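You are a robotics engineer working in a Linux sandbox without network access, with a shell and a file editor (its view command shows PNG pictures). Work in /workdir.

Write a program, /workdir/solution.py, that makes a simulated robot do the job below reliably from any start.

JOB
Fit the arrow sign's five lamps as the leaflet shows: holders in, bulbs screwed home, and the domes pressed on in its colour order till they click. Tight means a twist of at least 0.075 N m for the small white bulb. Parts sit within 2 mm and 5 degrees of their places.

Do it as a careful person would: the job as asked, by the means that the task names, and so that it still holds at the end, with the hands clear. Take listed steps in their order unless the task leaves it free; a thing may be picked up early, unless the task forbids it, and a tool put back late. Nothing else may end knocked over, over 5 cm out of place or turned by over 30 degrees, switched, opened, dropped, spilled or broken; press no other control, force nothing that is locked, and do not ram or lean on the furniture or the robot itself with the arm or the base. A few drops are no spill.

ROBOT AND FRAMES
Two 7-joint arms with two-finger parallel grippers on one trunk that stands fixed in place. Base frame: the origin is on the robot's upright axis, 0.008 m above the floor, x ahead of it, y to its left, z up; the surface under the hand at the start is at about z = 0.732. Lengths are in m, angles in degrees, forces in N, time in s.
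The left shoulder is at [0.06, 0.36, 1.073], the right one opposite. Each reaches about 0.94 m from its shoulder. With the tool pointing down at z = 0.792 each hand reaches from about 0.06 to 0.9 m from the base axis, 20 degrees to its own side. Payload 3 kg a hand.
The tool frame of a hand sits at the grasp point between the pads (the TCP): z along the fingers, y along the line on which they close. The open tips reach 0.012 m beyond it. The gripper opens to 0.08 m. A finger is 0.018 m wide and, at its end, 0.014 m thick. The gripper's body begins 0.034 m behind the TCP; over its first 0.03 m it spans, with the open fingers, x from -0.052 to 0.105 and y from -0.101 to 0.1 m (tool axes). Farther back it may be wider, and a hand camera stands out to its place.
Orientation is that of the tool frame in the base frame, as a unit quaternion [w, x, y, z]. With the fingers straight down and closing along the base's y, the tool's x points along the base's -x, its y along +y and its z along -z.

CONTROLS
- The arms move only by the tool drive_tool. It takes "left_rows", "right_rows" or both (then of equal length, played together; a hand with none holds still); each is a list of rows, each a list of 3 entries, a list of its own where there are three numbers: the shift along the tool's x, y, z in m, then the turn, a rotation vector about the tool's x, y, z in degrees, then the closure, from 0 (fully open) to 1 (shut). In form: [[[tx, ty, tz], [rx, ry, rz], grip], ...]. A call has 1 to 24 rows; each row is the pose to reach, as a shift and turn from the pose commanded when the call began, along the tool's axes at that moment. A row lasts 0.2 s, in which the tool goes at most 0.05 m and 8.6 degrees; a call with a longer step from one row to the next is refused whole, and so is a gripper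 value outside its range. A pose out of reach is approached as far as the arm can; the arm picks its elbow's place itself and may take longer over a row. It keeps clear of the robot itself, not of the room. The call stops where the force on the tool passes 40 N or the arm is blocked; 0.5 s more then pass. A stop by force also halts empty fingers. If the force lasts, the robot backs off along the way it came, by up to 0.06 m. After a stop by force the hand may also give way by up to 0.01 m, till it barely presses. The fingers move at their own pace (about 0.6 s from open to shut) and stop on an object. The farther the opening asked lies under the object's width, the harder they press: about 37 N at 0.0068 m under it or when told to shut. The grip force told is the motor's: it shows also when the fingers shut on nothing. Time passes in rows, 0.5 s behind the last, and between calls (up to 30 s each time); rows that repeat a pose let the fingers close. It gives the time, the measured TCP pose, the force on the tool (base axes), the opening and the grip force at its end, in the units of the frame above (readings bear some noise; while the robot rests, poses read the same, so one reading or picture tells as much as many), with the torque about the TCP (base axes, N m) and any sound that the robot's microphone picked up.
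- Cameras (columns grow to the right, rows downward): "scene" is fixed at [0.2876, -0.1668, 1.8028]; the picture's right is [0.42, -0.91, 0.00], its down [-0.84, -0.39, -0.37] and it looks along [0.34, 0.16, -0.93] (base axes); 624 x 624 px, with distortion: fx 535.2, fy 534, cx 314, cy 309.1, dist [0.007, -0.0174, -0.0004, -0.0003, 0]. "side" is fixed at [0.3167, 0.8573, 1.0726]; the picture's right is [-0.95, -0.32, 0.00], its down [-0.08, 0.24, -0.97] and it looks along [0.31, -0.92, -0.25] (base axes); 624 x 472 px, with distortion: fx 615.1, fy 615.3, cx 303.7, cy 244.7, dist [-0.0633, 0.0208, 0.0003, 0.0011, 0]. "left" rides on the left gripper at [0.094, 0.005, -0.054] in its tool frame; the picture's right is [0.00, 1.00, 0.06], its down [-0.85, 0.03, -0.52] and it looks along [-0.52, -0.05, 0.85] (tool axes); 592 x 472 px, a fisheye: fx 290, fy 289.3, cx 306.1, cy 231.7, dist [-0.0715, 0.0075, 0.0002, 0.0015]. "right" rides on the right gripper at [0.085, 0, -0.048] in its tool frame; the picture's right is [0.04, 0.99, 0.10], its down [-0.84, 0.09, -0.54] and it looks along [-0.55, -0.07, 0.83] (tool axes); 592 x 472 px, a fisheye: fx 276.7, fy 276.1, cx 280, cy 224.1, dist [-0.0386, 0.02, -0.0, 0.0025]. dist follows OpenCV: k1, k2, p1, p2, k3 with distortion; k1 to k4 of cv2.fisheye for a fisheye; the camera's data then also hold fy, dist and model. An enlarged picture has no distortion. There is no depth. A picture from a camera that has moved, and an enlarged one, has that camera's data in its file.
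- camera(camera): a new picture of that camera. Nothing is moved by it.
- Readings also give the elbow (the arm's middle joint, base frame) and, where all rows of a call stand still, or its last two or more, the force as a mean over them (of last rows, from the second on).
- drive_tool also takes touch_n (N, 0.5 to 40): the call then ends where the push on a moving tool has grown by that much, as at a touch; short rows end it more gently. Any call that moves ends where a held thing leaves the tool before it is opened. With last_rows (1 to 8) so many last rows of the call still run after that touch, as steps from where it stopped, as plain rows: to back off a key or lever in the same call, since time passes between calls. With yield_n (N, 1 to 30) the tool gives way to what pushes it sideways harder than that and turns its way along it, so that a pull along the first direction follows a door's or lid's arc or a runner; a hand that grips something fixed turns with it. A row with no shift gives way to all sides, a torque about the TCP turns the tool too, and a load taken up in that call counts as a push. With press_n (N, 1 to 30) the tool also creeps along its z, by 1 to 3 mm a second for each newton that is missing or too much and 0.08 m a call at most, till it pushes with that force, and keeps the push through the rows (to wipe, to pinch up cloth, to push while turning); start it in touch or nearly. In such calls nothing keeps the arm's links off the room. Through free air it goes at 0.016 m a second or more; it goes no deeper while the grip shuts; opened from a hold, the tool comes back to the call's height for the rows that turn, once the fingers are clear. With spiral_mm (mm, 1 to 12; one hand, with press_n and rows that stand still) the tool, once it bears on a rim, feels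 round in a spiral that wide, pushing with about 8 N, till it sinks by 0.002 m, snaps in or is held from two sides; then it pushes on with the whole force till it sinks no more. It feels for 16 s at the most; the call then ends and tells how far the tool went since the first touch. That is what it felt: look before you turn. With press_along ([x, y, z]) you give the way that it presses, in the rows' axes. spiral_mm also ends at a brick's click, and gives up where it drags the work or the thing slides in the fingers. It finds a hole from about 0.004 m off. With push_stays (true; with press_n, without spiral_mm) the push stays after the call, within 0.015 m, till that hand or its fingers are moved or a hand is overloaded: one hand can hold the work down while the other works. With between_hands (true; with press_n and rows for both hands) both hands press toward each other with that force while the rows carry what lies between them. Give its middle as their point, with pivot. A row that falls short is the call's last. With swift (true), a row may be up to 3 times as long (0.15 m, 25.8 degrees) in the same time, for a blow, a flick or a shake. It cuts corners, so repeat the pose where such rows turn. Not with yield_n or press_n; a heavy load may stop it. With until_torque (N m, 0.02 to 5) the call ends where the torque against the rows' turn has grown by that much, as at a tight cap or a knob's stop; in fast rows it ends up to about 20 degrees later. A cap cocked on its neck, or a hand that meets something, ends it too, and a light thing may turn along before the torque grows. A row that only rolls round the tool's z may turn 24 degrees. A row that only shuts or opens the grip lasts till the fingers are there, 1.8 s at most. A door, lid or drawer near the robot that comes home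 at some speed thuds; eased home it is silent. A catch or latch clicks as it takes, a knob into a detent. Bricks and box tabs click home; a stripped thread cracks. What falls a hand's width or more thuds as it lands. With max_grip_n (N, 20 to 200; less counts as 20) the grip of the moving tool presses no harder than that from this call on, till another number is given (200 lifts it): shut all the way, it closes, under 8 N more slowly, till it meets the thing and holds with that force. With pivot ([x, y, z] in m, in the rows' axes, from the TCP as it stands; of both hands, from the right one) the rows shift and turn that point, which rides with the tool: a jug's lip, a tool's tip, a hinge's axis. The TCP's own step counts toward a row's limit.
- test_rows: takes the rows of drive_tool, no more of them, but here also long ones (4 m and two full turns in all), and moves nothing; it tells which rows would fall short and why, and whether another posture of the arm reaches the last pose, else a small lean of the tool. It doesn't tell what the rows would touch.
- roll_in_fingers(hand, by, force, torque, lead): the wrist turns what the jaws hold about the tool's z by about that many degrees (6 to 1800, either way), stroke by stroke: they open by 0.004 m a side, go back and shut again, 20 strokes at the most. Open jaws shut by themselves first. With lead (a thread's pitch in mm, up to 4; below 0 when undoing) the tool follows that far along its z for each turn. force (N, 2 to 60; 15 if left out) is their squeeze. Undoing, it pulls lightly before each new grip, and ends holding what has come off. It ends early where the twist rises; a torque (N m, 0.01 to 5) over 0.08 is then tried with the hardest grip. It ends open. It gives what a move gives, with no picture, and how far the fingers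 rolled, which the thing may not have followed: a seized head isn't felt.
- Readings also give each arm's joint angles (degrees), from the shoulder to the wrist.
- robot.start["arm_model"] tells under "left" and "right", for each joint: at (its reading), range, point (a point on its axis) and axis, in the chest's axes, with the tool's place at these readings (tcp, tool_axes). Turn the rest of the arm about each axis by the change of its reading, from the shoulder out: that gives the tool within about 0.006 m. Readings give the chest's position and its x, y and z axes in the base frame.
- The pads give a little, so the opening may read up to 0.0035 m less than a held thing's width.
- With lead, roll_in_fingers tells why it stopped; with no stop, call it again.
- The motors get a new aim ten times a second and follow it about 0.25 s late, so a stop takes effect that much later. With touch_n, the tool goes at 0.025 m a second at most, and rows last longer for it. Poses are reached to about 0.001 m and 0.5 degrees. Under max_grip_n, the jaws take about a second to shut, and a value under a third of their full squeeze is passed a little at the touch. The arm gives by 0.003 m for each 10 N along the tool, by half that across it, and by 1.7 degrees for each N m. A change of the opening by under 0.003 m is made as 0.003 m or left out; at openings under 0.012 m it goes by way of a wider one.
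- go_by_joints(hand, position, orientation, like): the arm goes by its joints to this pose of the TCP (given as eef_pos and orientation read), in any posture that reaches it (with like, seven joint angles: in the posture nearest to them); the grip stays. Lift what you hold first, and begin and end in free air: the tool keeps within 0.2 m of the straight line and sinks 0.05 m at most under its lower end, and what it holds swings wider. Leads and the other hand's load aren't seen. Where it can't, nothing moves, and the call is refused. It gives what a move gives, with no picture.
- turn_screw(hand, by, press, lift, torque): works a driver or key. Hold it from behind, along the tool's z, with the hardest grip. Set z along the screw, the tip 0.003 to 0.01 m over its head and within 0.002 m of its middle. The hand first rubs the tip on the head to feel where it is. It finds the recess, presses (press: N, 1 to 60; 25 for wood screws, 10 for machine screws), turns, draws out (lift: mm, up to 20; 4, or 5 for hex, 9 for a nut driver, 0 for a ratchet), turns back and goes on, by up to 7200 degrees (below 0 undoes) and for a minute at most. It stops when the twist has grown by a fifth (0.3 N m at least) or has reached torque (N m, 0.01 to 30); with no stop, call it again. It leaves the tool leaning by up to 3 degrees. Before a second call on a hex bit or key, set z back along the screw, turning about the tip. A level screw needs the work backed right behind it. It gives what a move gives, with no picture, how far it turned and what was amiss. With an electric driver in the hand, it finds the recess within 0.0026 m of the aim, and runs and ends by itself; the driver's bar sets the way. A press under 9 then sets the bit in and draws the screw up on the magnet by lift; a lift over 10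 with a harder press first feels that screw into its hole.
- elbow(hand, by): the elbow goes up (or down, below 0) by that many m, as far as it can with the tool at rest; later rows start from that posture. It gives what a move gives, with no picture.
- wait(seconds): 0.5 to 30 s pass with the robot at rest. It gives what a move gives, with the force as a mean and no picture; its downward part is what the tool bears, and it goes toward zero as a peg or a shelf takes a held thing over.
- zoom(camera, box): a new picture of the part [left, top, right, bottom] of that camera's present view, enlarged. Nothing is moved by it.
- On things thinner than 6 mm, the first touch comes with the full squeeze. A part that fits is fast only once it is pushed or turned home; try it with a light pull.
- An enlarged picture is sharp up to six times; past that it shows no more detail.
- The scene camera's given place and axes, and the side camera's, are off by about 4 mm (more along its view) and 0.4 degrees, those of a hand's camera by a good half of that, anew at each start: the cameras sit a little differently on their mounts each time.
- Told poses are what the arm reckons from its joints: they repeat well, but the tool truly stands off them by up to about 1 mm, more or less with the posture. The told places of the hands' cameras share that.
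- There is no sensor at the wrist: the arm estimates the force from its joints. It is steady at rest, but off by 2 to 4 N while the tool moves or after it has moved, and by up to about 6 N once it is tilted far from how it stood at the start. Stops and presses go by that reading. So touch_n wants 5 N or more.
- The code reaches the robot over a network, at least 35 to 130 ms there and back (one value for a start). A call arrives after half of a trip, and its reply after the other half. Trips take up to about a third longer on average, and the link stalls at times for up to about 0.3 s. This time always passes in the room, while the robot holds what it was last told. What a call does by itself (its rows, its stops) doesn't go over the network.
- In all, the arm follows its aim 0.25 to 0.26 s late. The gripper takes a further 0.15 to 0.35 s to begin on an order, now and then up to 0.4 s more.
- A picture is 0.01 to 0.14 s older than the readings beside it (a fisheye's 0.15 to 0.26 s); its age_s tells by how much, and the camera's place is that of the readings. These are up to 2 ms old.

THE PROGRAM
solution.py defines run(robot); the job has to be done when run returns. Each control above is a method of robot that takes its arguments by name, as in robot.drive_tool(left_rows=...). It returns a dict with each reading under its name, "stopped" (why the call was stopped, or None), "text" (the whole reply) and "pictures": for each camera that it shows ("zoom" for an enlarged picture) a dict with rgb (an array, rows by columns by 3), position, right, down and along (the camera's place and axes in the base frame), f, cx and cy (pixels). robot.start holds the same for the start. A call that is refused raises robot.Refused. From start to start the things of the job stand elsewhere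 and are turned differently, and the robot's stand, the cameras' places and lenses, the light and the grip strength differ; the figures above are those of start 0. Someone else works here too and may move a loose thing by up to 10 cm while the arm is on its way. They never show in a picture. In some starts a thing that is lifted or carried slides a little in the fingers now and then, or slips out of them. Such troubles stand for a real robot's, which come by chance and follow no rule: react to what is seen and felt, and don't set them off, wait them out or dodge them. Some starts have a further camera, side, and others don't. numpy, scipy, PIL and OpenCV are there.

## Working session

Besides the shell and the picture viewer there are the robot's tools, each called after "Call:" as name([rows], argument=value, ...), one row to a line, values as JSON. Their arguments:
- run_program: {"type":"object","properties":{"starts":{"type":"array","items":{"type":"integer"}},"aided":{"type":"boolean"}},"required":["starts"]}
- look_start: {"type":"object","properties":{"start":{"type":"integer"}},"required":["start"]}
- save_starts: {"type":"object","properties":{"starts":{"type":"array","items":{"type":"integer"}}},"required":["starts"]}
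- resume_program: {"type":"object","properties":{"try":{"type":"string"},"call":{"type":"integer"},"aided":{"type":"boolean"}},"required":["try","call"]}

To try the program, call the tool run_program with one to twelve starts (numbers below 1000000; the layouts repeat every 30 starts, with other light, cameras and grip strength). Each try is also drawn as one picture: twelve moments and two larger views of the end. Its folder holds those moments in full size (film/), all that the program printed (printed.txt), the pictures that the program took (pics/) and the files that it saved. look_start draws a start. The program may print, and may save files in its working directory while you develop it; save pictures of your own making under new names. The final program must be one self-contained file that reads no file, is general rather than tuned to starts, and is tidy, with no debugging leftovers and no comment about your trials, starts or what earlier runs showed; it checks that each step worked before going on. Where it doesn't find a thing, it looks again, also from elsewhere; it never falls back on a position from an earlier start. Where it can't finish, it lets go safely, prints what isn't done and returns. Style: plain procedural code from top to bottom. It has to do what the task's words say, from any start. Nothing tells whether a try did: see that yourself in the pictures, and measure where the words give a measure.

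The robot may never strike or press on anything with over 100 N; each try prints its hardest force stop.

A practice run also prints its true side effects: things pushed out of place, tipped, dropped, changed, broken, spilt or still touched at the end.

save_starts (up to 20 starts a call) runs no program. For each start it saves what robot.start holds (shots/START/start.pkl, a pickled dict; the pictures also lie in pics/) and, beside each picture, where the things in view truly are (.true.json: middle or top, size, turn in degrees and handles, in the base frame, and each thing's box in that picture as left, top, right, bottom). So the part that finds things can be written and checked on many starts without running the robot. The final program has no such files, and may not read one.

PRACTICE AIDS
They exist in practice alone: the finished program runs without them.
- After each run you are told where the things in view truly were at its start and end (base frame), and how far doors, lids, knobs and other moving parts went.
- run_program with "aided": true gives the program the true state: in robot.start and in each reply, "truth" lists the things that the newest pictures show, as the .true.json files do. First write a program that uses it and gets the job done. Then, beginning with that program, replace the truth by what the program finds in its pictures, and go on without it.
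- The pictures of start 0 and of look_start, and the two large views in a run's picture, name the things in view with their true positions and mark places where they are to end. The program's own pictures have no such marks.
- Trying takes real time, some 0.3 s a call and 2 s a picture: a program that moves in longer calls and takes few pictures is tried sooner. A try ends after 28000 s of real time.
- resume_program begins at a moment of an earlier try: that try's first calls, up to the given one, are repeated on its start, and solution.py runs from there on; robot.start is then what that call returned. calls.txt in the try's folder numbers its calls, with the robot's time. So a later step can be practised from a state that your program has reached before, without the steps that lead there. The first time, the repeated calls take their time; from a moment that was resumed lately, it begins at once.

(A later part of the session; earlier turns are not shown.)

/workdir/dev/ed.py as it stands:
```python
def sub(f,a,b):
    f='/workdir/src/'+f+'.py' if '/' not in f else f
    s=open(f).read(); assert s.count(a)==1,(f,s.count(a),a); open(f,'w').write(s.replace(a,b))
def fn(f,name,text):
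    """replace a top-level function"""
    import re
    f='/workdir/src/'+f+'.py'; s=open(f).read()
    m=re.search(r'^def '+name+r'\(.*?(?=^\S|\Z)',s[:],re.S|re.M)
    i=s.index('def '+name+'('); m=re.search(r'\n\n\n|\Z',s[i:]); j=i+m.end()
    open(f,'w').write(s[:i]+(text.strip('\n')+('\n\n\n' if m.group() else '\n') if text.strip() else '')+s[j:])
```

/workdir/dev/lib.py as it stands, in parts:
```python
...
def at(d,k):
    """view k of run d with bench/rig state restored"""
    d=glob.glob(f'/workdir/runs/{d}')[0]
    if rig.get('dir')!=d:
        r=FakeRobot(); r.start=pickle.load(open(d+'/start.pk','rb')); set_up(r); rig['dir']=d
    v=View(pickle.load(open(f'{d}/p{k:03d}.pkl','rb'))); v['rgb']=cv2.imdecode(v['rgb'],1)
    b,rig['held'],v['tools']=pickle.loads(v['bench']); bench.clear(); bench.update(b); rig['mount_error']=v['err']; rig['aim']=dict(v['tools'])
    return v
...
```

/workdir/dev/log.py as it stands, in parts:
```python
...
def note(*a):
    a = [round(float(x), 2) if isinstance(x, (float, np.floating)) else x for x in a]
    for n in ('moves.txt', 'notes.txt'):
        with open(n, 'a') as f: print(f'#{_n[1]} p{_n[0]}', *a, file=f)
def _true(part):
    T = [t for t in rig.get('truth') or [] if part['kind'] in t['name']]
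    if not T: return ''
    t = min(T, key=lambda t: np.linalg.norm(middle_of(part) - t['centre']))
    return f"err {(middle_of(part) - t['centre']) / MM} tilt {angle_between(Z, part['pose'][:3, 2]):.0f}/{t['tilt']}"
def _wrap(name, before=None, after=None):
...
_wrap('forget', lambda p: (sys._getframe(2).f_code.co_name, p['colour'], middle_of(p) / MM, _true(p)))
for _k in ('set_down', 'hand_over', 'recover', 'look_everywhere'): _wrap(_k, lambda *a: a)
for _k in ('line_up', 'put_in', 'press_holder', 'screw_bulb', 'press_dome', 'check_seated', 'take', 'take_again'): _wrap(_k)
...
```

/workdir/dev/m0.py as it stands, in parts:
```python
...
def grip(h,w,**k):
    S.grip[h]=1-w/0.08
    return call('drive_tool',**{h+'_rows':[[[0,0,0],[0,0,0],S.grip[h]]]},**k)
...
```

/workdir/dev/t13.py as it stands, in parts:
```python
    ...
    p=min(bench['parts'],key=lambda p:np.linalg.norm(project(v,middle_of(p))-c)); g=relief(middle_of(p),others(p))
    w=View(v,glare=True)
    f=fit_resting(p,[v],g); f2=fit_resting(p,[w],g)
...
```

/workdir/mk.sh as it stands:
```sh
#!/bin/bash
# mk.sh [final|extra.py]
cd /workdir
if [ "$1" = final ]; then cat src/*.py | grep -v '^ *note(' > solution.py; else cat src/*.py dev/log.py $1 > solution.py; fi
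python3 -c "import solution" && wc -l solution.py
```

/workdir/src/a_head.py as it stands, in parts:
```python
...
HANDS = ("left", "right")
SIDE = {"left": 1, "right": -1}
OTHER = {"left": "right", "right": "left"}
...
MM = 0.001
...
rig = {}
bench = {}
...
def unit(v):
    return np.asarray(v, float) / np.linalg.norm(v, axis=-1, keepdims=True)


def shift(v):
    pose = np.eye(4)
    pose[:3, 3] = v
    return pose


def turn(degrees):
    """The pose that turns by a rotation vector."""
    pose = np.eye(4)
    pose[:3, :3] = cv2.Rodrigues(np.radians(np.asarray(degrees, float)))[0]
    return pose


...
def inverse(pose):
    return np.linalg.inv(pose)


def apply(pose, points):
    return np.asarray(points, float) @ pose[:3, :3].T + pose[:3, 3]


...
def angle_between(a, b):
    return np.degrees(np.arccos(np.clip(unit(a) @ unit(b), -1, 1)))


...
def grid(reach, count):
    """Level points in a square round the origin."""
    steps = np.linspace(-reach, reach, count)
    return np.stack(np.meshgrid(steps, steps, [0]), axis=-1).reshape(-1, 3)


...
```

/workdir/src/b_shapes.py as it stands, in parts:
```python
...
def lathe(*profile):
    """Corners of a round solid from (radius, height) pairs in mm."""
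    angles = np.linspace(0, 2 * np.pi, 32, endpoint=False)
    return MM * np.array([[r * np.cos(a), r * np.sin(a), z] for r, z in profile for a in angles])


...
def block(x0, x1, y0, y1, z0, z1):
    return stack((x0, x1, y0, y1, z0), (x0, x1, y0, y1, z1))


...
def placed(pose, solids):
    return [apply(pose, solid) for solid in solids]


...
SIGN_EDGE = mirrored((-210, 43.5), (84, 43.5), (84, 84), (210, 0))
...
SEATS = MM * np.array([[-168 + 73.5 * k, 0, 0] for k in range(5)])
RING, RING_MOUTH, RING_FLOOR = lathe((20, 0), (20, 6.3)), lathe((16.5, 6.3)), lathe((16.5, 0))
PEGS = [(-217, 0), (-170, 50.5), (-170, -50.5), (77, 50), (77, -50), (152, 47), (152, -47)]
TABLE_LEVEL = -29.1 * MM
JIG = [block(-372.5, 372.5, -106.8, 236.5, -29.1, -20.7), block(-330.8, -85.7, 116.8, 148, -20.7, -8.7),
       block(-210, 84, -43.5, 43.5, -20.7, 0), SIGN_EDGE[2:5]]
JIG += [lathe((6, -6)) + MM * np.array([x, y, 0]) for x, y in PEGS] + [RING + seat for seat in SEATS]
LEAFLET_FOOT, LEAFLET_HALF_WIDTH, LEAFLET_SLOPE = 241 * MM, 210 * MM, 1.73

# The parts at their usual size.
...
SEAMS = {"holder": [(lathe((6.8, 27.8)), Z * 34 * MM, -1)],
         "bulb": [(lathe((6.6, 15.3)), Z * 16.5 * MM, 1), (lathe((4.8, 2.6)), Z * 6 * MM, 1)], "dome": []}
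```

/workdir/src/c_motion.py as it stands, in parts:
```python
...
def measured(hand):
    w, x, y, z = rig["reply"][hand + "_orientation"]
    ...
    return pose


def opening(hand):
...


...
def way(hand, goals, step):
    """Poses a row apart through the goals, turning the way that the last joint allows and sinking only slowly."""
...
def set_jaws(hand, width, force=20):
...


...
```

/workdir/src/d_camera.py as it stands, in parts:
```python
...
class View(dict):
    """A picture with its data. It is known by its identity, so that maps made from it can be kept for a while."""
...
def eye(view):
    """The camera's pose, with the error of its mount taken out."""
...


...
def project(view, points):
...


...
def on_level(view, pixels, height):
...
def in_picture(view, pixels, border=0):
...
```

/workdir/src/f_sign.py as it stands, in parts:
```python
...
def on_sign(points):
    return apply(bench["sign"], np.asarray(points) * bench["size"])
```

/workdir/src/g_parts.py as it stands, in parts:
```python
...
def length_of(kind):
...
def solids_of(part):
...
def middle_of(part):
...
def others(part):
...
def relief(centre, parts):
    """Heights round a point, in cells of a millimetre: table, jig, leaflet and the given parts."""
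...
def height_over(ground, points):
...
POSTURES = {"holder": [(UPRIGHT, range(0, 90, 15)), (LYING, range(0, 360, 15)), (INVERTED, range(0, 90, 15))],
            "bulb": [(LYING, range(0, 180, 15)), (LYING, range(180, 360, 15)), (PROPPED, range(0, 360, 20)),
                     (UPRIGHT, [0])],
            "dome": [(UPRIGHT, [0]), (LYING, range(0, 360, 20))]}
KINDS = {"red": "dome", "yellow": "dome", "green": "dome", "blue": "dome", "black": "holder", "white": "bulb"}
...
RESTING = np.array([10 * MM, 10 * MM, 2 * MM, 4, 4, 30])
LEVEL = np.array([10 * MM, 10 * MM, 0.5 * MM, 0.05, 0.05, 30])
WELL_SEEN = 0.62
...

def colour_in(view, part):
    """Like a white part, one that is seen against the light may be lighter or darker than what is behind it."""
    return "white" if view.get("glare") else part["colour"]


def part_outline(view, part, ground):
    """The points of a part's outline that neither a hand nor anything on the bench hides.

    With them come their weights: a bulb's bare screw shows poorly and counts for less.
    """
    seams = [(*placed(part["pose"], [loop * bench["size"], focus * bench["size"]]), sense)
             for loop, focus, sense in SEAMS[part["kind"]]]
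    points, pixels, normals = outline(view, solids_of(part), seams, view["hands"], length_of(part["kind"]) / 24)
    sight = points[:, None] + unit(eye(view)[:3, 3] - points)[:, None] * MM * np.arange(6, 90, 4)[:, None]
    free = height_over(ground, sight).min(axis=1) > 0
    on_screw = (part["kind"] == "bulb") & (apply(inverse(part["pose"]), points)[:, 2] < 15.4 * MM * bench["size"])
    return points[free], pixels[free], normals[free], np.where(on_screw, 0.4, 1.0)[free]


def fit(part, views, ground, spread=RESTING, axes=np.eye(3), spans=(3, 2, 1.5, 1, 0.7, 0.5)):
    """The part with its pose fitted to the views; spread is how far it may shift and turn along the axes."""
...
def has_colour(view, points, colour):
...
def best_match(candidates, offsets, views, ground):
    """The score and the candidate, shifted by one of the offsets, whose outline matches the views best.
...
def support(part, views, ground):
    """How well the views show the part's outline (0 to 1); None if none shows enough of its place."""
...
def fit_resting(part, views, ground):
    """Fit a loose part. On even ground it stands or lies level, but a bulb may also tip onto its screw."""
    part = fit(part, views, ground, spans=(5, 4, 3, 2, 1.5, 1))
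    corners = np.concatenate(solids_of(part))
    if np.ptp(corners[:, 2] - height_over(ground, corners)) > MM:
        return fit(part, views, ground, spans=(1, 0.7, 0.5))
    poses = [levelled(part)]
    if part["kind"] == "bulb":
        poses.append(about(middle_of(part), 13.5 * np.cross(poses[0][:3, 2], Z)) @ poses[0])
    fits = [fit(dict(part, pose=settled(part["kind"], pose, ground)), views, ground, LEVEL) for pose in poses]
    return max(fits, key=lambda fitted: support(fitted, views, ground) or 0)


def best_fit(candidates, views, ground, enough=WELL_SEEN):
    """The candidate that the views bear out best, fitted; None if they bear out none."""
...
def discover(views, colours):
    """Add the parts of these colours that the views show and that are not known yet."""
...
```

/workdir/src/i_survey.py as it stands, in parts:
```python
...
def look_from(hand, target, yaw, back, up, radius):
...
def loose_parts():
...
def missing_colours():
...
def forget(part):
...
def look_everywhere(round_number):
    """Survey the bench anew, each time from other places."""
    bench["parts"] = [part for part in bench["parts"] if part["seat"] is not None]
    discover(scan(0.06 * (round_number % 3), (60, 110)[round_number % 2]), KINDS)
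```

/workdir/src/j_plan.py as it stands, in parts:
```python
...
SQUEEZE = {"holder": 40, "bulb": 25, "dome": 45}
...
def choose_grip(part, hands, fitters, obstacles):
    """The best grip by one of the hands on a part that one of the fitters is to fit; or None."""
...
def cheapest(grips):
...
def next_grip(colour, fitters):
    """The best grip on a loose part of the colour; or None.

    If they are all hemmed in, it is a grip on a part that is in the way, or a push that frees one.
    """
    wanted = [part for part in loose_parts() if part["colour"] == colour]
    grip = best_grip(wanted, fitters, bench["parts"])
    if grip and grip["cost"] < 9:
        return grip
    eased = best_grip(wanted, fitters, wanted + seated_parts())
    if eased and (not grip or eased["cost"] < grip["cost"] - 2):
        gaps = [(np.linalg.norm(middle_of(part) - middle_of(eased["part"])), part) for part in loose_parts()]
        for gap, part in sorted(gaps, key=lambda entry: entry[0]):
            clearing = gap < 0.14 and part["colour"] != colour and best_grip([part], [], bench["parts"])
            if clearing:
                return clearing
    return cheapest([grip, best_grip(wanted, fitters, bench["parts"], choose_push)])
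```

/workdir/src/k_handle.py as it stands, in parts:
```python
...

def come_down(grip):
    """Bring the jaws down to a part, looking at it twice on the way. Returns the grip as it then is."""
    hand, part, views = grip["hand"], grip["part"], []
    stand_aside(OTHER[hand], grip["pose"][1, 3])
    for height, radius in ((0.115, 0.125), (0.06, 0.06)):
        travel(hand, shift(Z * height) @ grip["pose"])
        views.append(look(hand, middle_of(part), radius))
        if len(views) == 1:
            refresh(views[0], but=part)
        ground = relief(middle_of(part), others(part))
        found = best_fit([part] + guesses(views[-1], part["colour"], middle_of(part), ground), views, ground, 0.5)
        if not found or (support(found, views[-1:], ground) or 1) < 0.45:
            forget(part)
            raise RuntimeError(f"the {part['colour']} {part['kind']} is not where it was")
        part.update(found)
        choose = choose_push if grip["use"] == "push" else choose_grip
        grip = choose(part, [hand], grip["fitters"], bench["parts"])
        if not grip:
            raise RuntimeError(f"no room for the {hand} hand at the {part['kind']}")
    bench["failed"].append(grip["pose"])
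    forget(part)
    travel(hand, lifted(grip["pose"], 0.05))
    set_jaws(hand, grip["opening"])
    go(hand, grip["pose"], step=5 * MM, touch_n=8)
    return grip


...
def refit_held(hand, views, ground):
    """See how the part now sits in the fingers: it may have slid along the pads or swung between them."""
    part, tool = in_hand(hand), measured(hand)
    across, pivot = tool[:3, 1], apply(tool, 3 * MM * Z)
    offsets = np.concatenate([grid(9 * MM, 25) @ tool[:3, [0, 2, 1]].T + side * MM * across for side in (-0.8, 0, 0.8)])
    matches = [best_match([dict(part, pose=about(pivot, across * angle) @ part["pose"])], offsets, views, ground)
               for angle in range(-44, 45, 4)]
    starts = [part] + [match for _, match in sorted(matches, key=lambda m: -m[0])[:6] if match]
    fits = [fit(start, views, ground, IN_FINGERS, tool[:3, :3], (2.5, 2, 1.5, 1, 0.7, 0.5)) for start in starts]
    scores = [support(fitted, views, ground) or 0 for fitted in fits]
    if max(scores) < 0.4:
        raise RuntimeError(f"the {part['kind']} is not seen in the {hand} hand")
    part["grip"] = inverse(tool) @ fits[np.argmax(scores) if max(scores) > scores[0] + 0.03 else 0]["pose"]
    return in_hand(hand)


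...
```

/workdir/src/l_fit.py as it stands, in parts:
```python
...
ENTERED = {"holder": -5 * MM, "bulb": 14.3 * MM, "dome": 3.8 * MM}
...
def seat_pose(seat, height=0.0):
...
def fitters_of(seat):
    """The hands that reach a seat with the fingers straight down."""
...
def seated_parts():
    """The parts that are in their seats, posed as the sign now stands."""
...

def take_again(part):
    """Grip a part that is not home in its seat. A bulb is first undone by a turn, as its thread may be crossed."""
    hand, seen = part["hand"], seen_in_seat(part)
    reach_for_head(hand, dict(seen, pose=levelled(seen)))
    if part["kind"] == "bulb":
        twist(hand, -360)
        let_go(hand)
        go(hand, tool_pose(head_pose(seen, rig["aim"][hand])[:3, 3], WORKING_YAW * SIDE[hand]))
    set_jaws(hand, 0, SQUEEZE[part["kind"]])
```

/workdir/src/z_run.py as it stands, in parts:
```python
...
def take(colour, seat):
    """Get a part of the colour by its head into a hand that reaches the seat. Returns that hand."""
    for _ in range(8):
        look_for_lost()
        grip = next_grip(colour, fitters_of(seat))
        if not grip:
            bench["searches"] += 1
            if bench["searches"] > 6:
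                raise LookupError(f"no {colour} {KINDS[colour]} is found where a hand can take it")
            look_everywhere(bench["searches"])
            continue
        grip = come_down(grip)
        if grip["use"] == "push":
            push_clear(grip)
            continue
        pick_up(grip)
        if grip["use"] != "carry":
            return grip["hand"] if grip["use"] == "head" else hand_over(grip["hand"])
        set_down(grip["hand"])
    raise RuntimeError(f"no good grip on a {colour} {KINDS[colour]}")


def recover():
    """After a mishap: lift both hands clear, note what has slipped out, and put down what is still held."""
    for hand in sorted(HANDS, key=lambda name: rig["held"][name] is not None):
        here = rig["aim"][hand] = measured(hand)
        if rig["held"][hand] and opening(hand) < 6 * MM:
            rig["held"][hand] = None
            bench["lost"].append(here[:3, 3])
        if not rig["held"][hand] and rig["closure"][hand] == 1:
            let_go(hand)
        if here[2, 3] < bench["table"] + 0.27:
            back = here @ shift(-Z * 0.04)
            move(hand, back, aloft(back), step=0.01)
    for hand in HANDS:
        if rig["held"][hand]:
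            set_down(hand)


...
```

View /workdir/tmp/a.png

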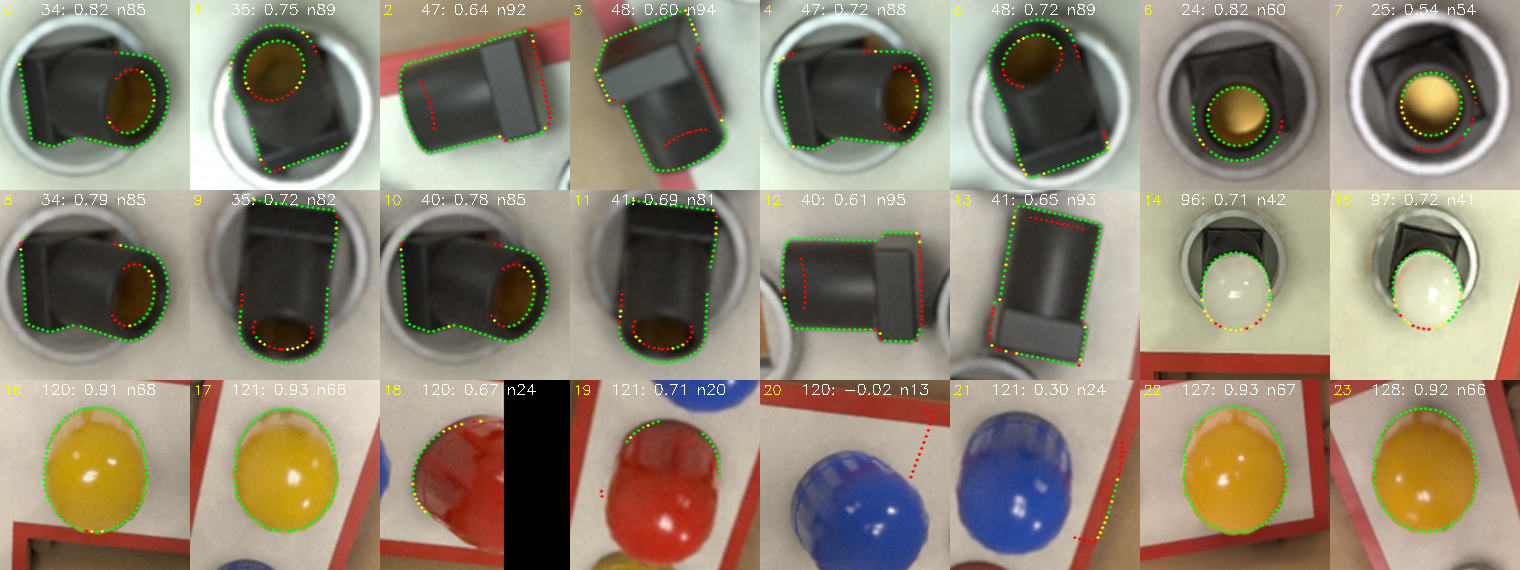

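```bash
cd /workdir && grep -v 'seat score\|seat_offset\|press\|recover\|come_down:\|refit' runs/024_start21/notes.txt | awk '/#403/{f=1} f' | cut -c1-150 | head -12; cat > tmp/ed1.py <<'EOF'
exec(open('dev/ed.py').read())
sub('b_shapes','''RING, RING_MOUTH, RING_FLOOR = lathe((20, 0), (20, 6.3)), lathe((16.5, 6.3)), lathe((16.5, 0))
''','''RING_MOUTH, RING_FLOOR = lathe((16.5, 6.3)), lathe((16.5, 0))
RING = [apply(turn(Z * angle), block(16.5, 19.8, -4, 4, 0, 6.3)) for angle in np.arange(0, 360, 22.5)]
''')
sub('b_shapes','''JIG += [lathe((6, -6)) + MM * np.array([x, y, 0]) for x, y in PEGS] + [RING + seat for seat in SEATS]
''','''JIG += [lathe((6, -6)) + MM * np.array([x, y, 0]) for x, y in PEGS]
JIG += [piece + seat for seat in SEATS for piece in RING]
''')
sub('f_sign','''    return apply(bench["sign"], np.asarray(points) * bench["size"])
''','''    return apply(bench["sign"], np.asarray(points) * bench["size"])


def over_sign(point):
    return cv2.pointPolygonTest(np.float32(on_sign(SIGN_EDGE)[:, :2]), point[:2].tolist(), False) > 0
''')
fn('g_parts','colour_in','''
def colour_in(view, part):
    """Against the light or in deep shade any part, like a white one, may be lighter or darker than its background."""
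    return "white" if view.get("poor_light") else part["colour"]
''')
sub('k_handle','glare=True','poor_light=True')
sub('g_parts','''    seams = [(*placed(part["pose"], [loop * bench["size"], focus * bench["size"]]), sense)
             for loop, focus, sense in SEAMS[part["kind"]]]
''','''    head_on = angle_between(part["pose"][:3, 2], eye(view)[:3, 3] - middle_of(part)) < 80
    seams = [(*placed(part["pose"], [loop * bench["size"], focus * bench["size"]]), sense)
             for loop, focus, sense in SEAMS[part["kind"]] if sense > 0 or head_on]
''')
sub('g_parts','''LEVEL = np.array(''','''TUMBLED = np.array([10 * MM, 10 * MM, 10 * MM, 20, 20, 20])
LEVEL = np.array(''')
fn('g_parts','guesses','''
def loose_part(colour, middle, turned):
    kind = KINDS[colour]
    return dict(kind=kind, colour=colour, seat=None, pose=shift(middle) @ turned @ shift(-Z * length_of(kind) / 2))


def guesses(view, colour, place, ground):
    """For each posture, the pose resting on the table or the jig near a place whose outline matches the view best."""
    kind, found = KINDS[colour], []
    offsets = grid(0.27 * length_of(kind), 23)
    level = place[2] - np.median(height_over(ground, place + offsets))
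    if level > bench["table"] + 40 * MM or over_sign(place):
        return []
    for posture, yaws in POSTURES[kind]:
        lowest = np.concatenate(solids_of(loose_part(colour, [0, 0, 0], posture)))[:, 2].min()
        middle = on_level(view, project(view, place), level - lowest)
        turned = [loose_part(colour, middle, turn(Z * yaw) @ posture) for yaw in yaws]
        found.append(best_match(turned, offsets, [view], ground))
    return [part for score, part in found if score > 0.45]


def leading(matches, count):
    return [part for _, part in sorted(matches, key=lambda match: -match[0])[:count] if part]


def tumbled_guesses(views, colour, place, ground):
    """Poses of any tilt near a place: matched in the first view, then placed in depth and fitted by all."""
    across, matches = grid(20 * MM, 37) @ eye(views[0])[:3, :3].T, []
    for tilt in range(0, 181, 18):
        count = 18 if KINDS[colour] == "holder" else 1 + int(18 * np.sin(np.radians(tilt)))
        for yaw in np.arange(count) * 360 / count:
            part = loose_part(colour, place, turn(Z * yaw) @ turn(Y * tilt))
            matches.append(best_match([part], across, views[:1], ground))
    deeper = np.outer(np.arange(-25, 21) * MM, unit(place - eye(views[0])[:3, 3]))
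    matches = [best_match([part], deeper, views, ground) for part in leading(matches, 30)]
    return [fit(part, views, ground, TUMBLED, spans=(4, 3, 2, 1.5, 1, 0.7)) for part in leading(matches, 10)]
''')
sub('g_parts','''    if np.ptp(corners[:, 2] - height_over(ground, corners)) > MM:
''','''    if over_sign(middle_of(part)) or np.ptp(corners[:, 2] - height_over(ground, corners)) > MM:
''')
s=open('src/g_parts.py').read().rstrip('\n')+'''


def is_new(part, views, ground):
    """Whether the views show much of a part, in its colour, where no other of its kind is."""
    gaps = [np.linalg.norm(middle_of(part) - middle_of(other)) for other in others(part) if other["kind"] == part["kind"]]
    return min(gaps, default=1) > 0.45 * length_of(part["kind"]) and all(
        len(part_outline(view, part, ground)[0]) > 30
        and has_colour(view, 0.35 * middle_of(part) + 0.65 * solids_of(part)[-1], part["colour"]) for view in views)


def discover_on_sign(views, colour, places):
    """Add the part of this colour that the views show best at one of the places on the sign, if they show any."""
    best, found = WELL_SEEN, None
    for place in places:
        ground = relief(place, bench["parts"])
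        for part in tumbled_guesses(views, colour, place, ground):
            score = support(part, views, ground) or 0
            if score > best and is_new(part, views, ground):
                best, found = score, part
    if found:
        bench["parts"].append(found)


'''
open('src/g_parts.py','w').write(s)
sub('k_handle','''    starts = [part] + [match for _, match in sorted(matches, key=lambda m: -m[0])[:6] if match]
''','''    starts = [part] + leading(matches, 6)
''')
fn('i_survey','look_for_lost','''
def nearer_hand(place):
    return "left" if place[1] > 0 else "right"


def look_for_lost():
    """Look round the places where parts were last known, from two sides if need be."""
    while bench["lost"] and missing_colours():
        place = np.r_[bench["lost"].pop()[:2], bench["table"]]
        hand = nearer_hand(place)
        for yaw, up in ((10, 0.27), (110, 0.33)):
            if missing_colours():
                discover([look_from(hand, place, -yaw * SIDE[hand], 0.06, up, 0.62 * up)], missing_colours())
    bench["lost"] = []


def look_on_sign():
    """Look along the sign, from above and from the side, for missing parts that have fallen on it."""
    for middle in SEATS[[1, 4]]:
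        if missing_colours():
            target = on_sign(middle)
            hand = nearer_hand(target)
            views = [look_from(hand, target, -yaw * SIDE[hand], back, up, 0.16)
                     for yaw, back, up in ((100, 0.04, 0.3), (0, 0.19, 0.22))]
            places = on_sign(middle + MM * np.array(list(product(np.arange(-3, 3) * 36.75, (-18, 18), [20]))))
            for colour in missing_colours():
                discover_on_sign(views, colour, places)
''')
sub('i_survey','''(60, 110)[round_number % 2]), KINDS)
''','''(60, 110)[round_number % 2]), KINDS)
    look_on_sign()
''')
sub('j_plan','''    If they are all hemmed in, it is a grip on a part that is in the way, or a push that frees one.
    """
''','''    Whatever has fallen on the sign comes first. If the parts of the colour are all hemmed in,
    it is a grip on a part that is in the way, or a push that frees one.
    """
    stray = cheapest([choose_grip(part, HANDS, fitters if part["colour"] == colour else [], bench["parts"])
                      for part in loose_parts() if over_sign(middle_of(part))])
    if stray:
        return stray
''')
sub('k_handle','''def come_down(grip):''','''def found_again(part, views):
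    """The loose part as closer views show it, the last above all; None if it has gone."""
    ground = relief(middle_of(part), others(part))
    for lit, enough in ((views, 0.5), ([View(view, poor_light=True) for view in views], WELL_SEEN)):
        found = best_fit([part] + guesses(lit[-1], part["colour"], middle_of(part), ground), lit, ground, enough)
        if found and (support(found, lit[-1:], ground) or 1) > enough - 0.05:
            return found
    return None


def come_down(grip):''')
sub('k_handle','''        ground = relief(middle_of(part), others(part))
        found = best_fit([part] + guesses(views[-1], part["colour"], middle_of(part), ground), views, ground, 0.5)
        if not found or (support(found, views[-1:], ground) or 1) < 0.45:
            forget(part)
''','''        found = found_again(part, views)
        if not found:
            bench["failed"].append(grip["pose"])
            forget(part)
''')
sub('l_fit','''def take_again(part):''','''def part_in_seat(colour, seat):
    """The part of the colour that has been put into a seat, or has dropped straight into it; or None."""
    for part in loose_parts():
        foot = apply(inverse(seat_pose(seat, ENTERED[part["kind"]])), part["pose"][:3, 3])
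        upright = angle_between(Z, part["pose"][:3, 2]) < 12
        if part["colour"] == colour and upright and np.linalg.norm(foot[:2]) < 4 * MM and foot[2] < 2 * MM:
            part.update(seat=seat, hand=fitters_of(seat)[0], fast=False, checks=0)
            rig["clicks"] = 0
    return next((part for part in seated_parts() if (part["colour"], part["seat"]) == (colour, seat)), None)


def take_again(part):''')
sub('z_run','''                recover()
            part = next((part for part in seated_parts() if (part["colour"], part["seat"]) == (colour, seat)), None)
''','''                recover()
                look_for_lost()
                look_on_sign()
            part = part_in_seat(colour, seat)
''')
sub('dev/log.py',"'recover', 'look_everywhere')","'recover', 'look_everywhere', 'look_on_sign')")
open('dev/log.py','a').write('''
_wrap('discover_on_sign', None, lambda r, v, c, p: [(c, middle_of(q) / MM, _true(q), round(support(q, v, relief(middle_of(q), others(q))) or 0, 2)) for q in loose_parts() if over_sign(middle_of(q))])
''')
EOF
python3 tmp/ed1.py && ./mk.sh && cat > dev/t15.py <<'EOF'
# discover_on_sign on logged pairs
exec(open('/workdir/dev/lib.py').read())
import time
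from multiprocessing import Pool
def one(a):
    d,ks,cols=a; out=[]
    V=[at(f'024_start{d}',k) for k in ks[::-1]][::-1]
    bench['parts']=[p for p in bench['parts'] if p['seat'] is not None or not over_sign(middle_of(p))]
    P=on_sign(np.concatenate([m+MM*np.array(list(product(np.arange(-3,3)*36.75,(-18,18),[20]))) for m in SEATS[[1,4]]]))
    P=[p for p in P if all(in_picture(v,project(v,p),20) for v in V)]
    for col in cols:
        n=len(bench['parts']); t0=time.time(); discover_on_sign(V,col,P)
        for p in bench['parts'][n:]:
            t=min([t for t in V[0]['truth'] if p['kind'] in t['name']],key=lambda t:np.linalg.norm(middle_of(p)-t['centre']))
            out.append(f"{d} {ks} {col} {support(p,V,relief(middle_of(p),others(p))):.2f} {(middle_of(p)-t['centre'])/MM} {angle_between(Z,p['pose'][:3,2]):.0f}/{t['tilt']} {len(P)} {time.time()-t0:.0f}s")
    return '\n'.join(out) or f'{d} {ks} nothing'
cv2.setNumThreads(1)
C=['black','white','yellow','red']
with Pool(4) as p:
    for r in p.imap(one,[(d,ks,[c]+C) for d,ks,c in [(20,(34,35),'black'),(20,(47,48),'black'),(22,(24,25),'black'),(58,(40,41),'black'),(21,(96,97),'white'),(27,(120,121),'yellow'),(29,(127,128),'yellow'),(29,(28,29),'black')]]): print(r)
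EOF
nproc; OMP_NUM_THREADS=1 python3 dev/t15.py
```

```text
#403 p96 !! DROP left white put_in [596.3 -79.6 832. ]
#408 p96 !! put_in RuntimeError('the bulb slipped from the left hand')
#421 p100 come_down left white carry 6.04 at [743.5 368.2 757.9] w 40.46 51.46 yaw -78.52 [ 0. -0.  0.]
#425 p102 forget come_down white [744.  369.  753.9] err [-1.  -0.   0.9] tilt 90/90
#428 p102 close_on err [-1.  -0.   0.9] tilt 90/90
#430 p102 pick_up: got 39.9
#430 p102 set_down left
#435 p102 come_down right white foot 2.05 at [391.1  33.9 760.5] w 12.83 23.83 yaw 10.16 [-0.   0.2  0. ]
#440 p104 forget come_down white [407.2  36.4 753.9] err [0.2 0.4 0.9] tilt 90/90
#443 p104 close_on err [0.2 0.4 0.9] tilt 90/90
#445 p104 pick_up: got 11.2
#445 p104 hand_over right
1821 solution.py
2
20 (34, 35) black 0.76 [-0.11  0.23 -2.15] 36/37 15 36s
20 (34, 35) white 0.63 [-183.68 -185.15   29.27] 61/90 15 24s
20 (47, 48) black 0.77 [ 0.3 -0.7 -3.3] 91/91 14 34s
20 (47, 48) black 0.70 [-0.12 -0.85 -2.15] 49/52 14 35s
22 (24, 25) black 0.71 [ 0.26 -0.    1.17] 1/0 11 26s
58 (40, 41) black 0.79 [-0.9  -0.56 -0.72] 91/91 14 33s
58 (40, 41) black 0.68 [-1.81 -0.77 -1.33] 101/40 14 34s
21 (96, 97) white 0.75 [ 1.59 -0.41 -2.17] 5/0 14 20s
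27 (120, 121) yellow 0.92 [ 0.06  0.95 -0.43] 0/0 15 19s
27 (120, 121) white 0.67 [ -0.24 -15.71 -13.22] 124/0 15 18s
29 (127, 128) yellow 0.93 [ 0.81 -0.26  0.32] 1/0 11 15s
29 (28, 29) nothing
```

```bash
cd /workdir && cat > dev/drop.py <<'EOF'

_drive = drive
_rng = []
_fp = fit_part
def fit_part(c, s):
    if not _rng: _rng.extend([np.random.default_rng(int(1e4 * abs(rig['robot'].start['left_eef_pos'][0])) + SEED), 0])
    _rng[1] = 0
    return _fp(c, s)
def drive(hand, poses, **o):
    if _rng and not _rng[1] and rig['held'][hand] and not rig['held'][OTHER[hand]] and not o and len(poses) > 3 and opening(hand) > 6 * MM:
        r = _rng[0]; k = int(r.integers(1, len(poses) - 1))
        if r.random() < (0.25 if over_sign(poses[k][:3, 3]) else 0.04 if rig['held'][hand]['kind'] == 'bulb' else 0.15):
            _rng[1] += 1
            s = _drive(hand, poses[:k])
            if s: return s
            note('!! DROP', hand, rig['held'][hand]['colour'], sys._getframe(3).f_code.co_name, measured(hand)[:3, 3] / MM)
            set_jaws(hand, opening(hand) + 8 * MM)
            set_jaws(hand, 0, SQUEEZE[rig['held'][hand]['kind']])
            return _drive(hand, way(hand, [poses[k]], 0.04) + poses[k + 1:])
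    return _drive(hand, poses, **o)
SEED = 1
EOF
python3 - <<'EOF'
exec(open('dev/ed.py').read())
sub('g_parts','best, found = WELL_SEEN, None','best, found = WELL_SEEN + 0.04, None')
EOF
./mk.sh dev/drop.py
```

```text
1842 solution.py
```

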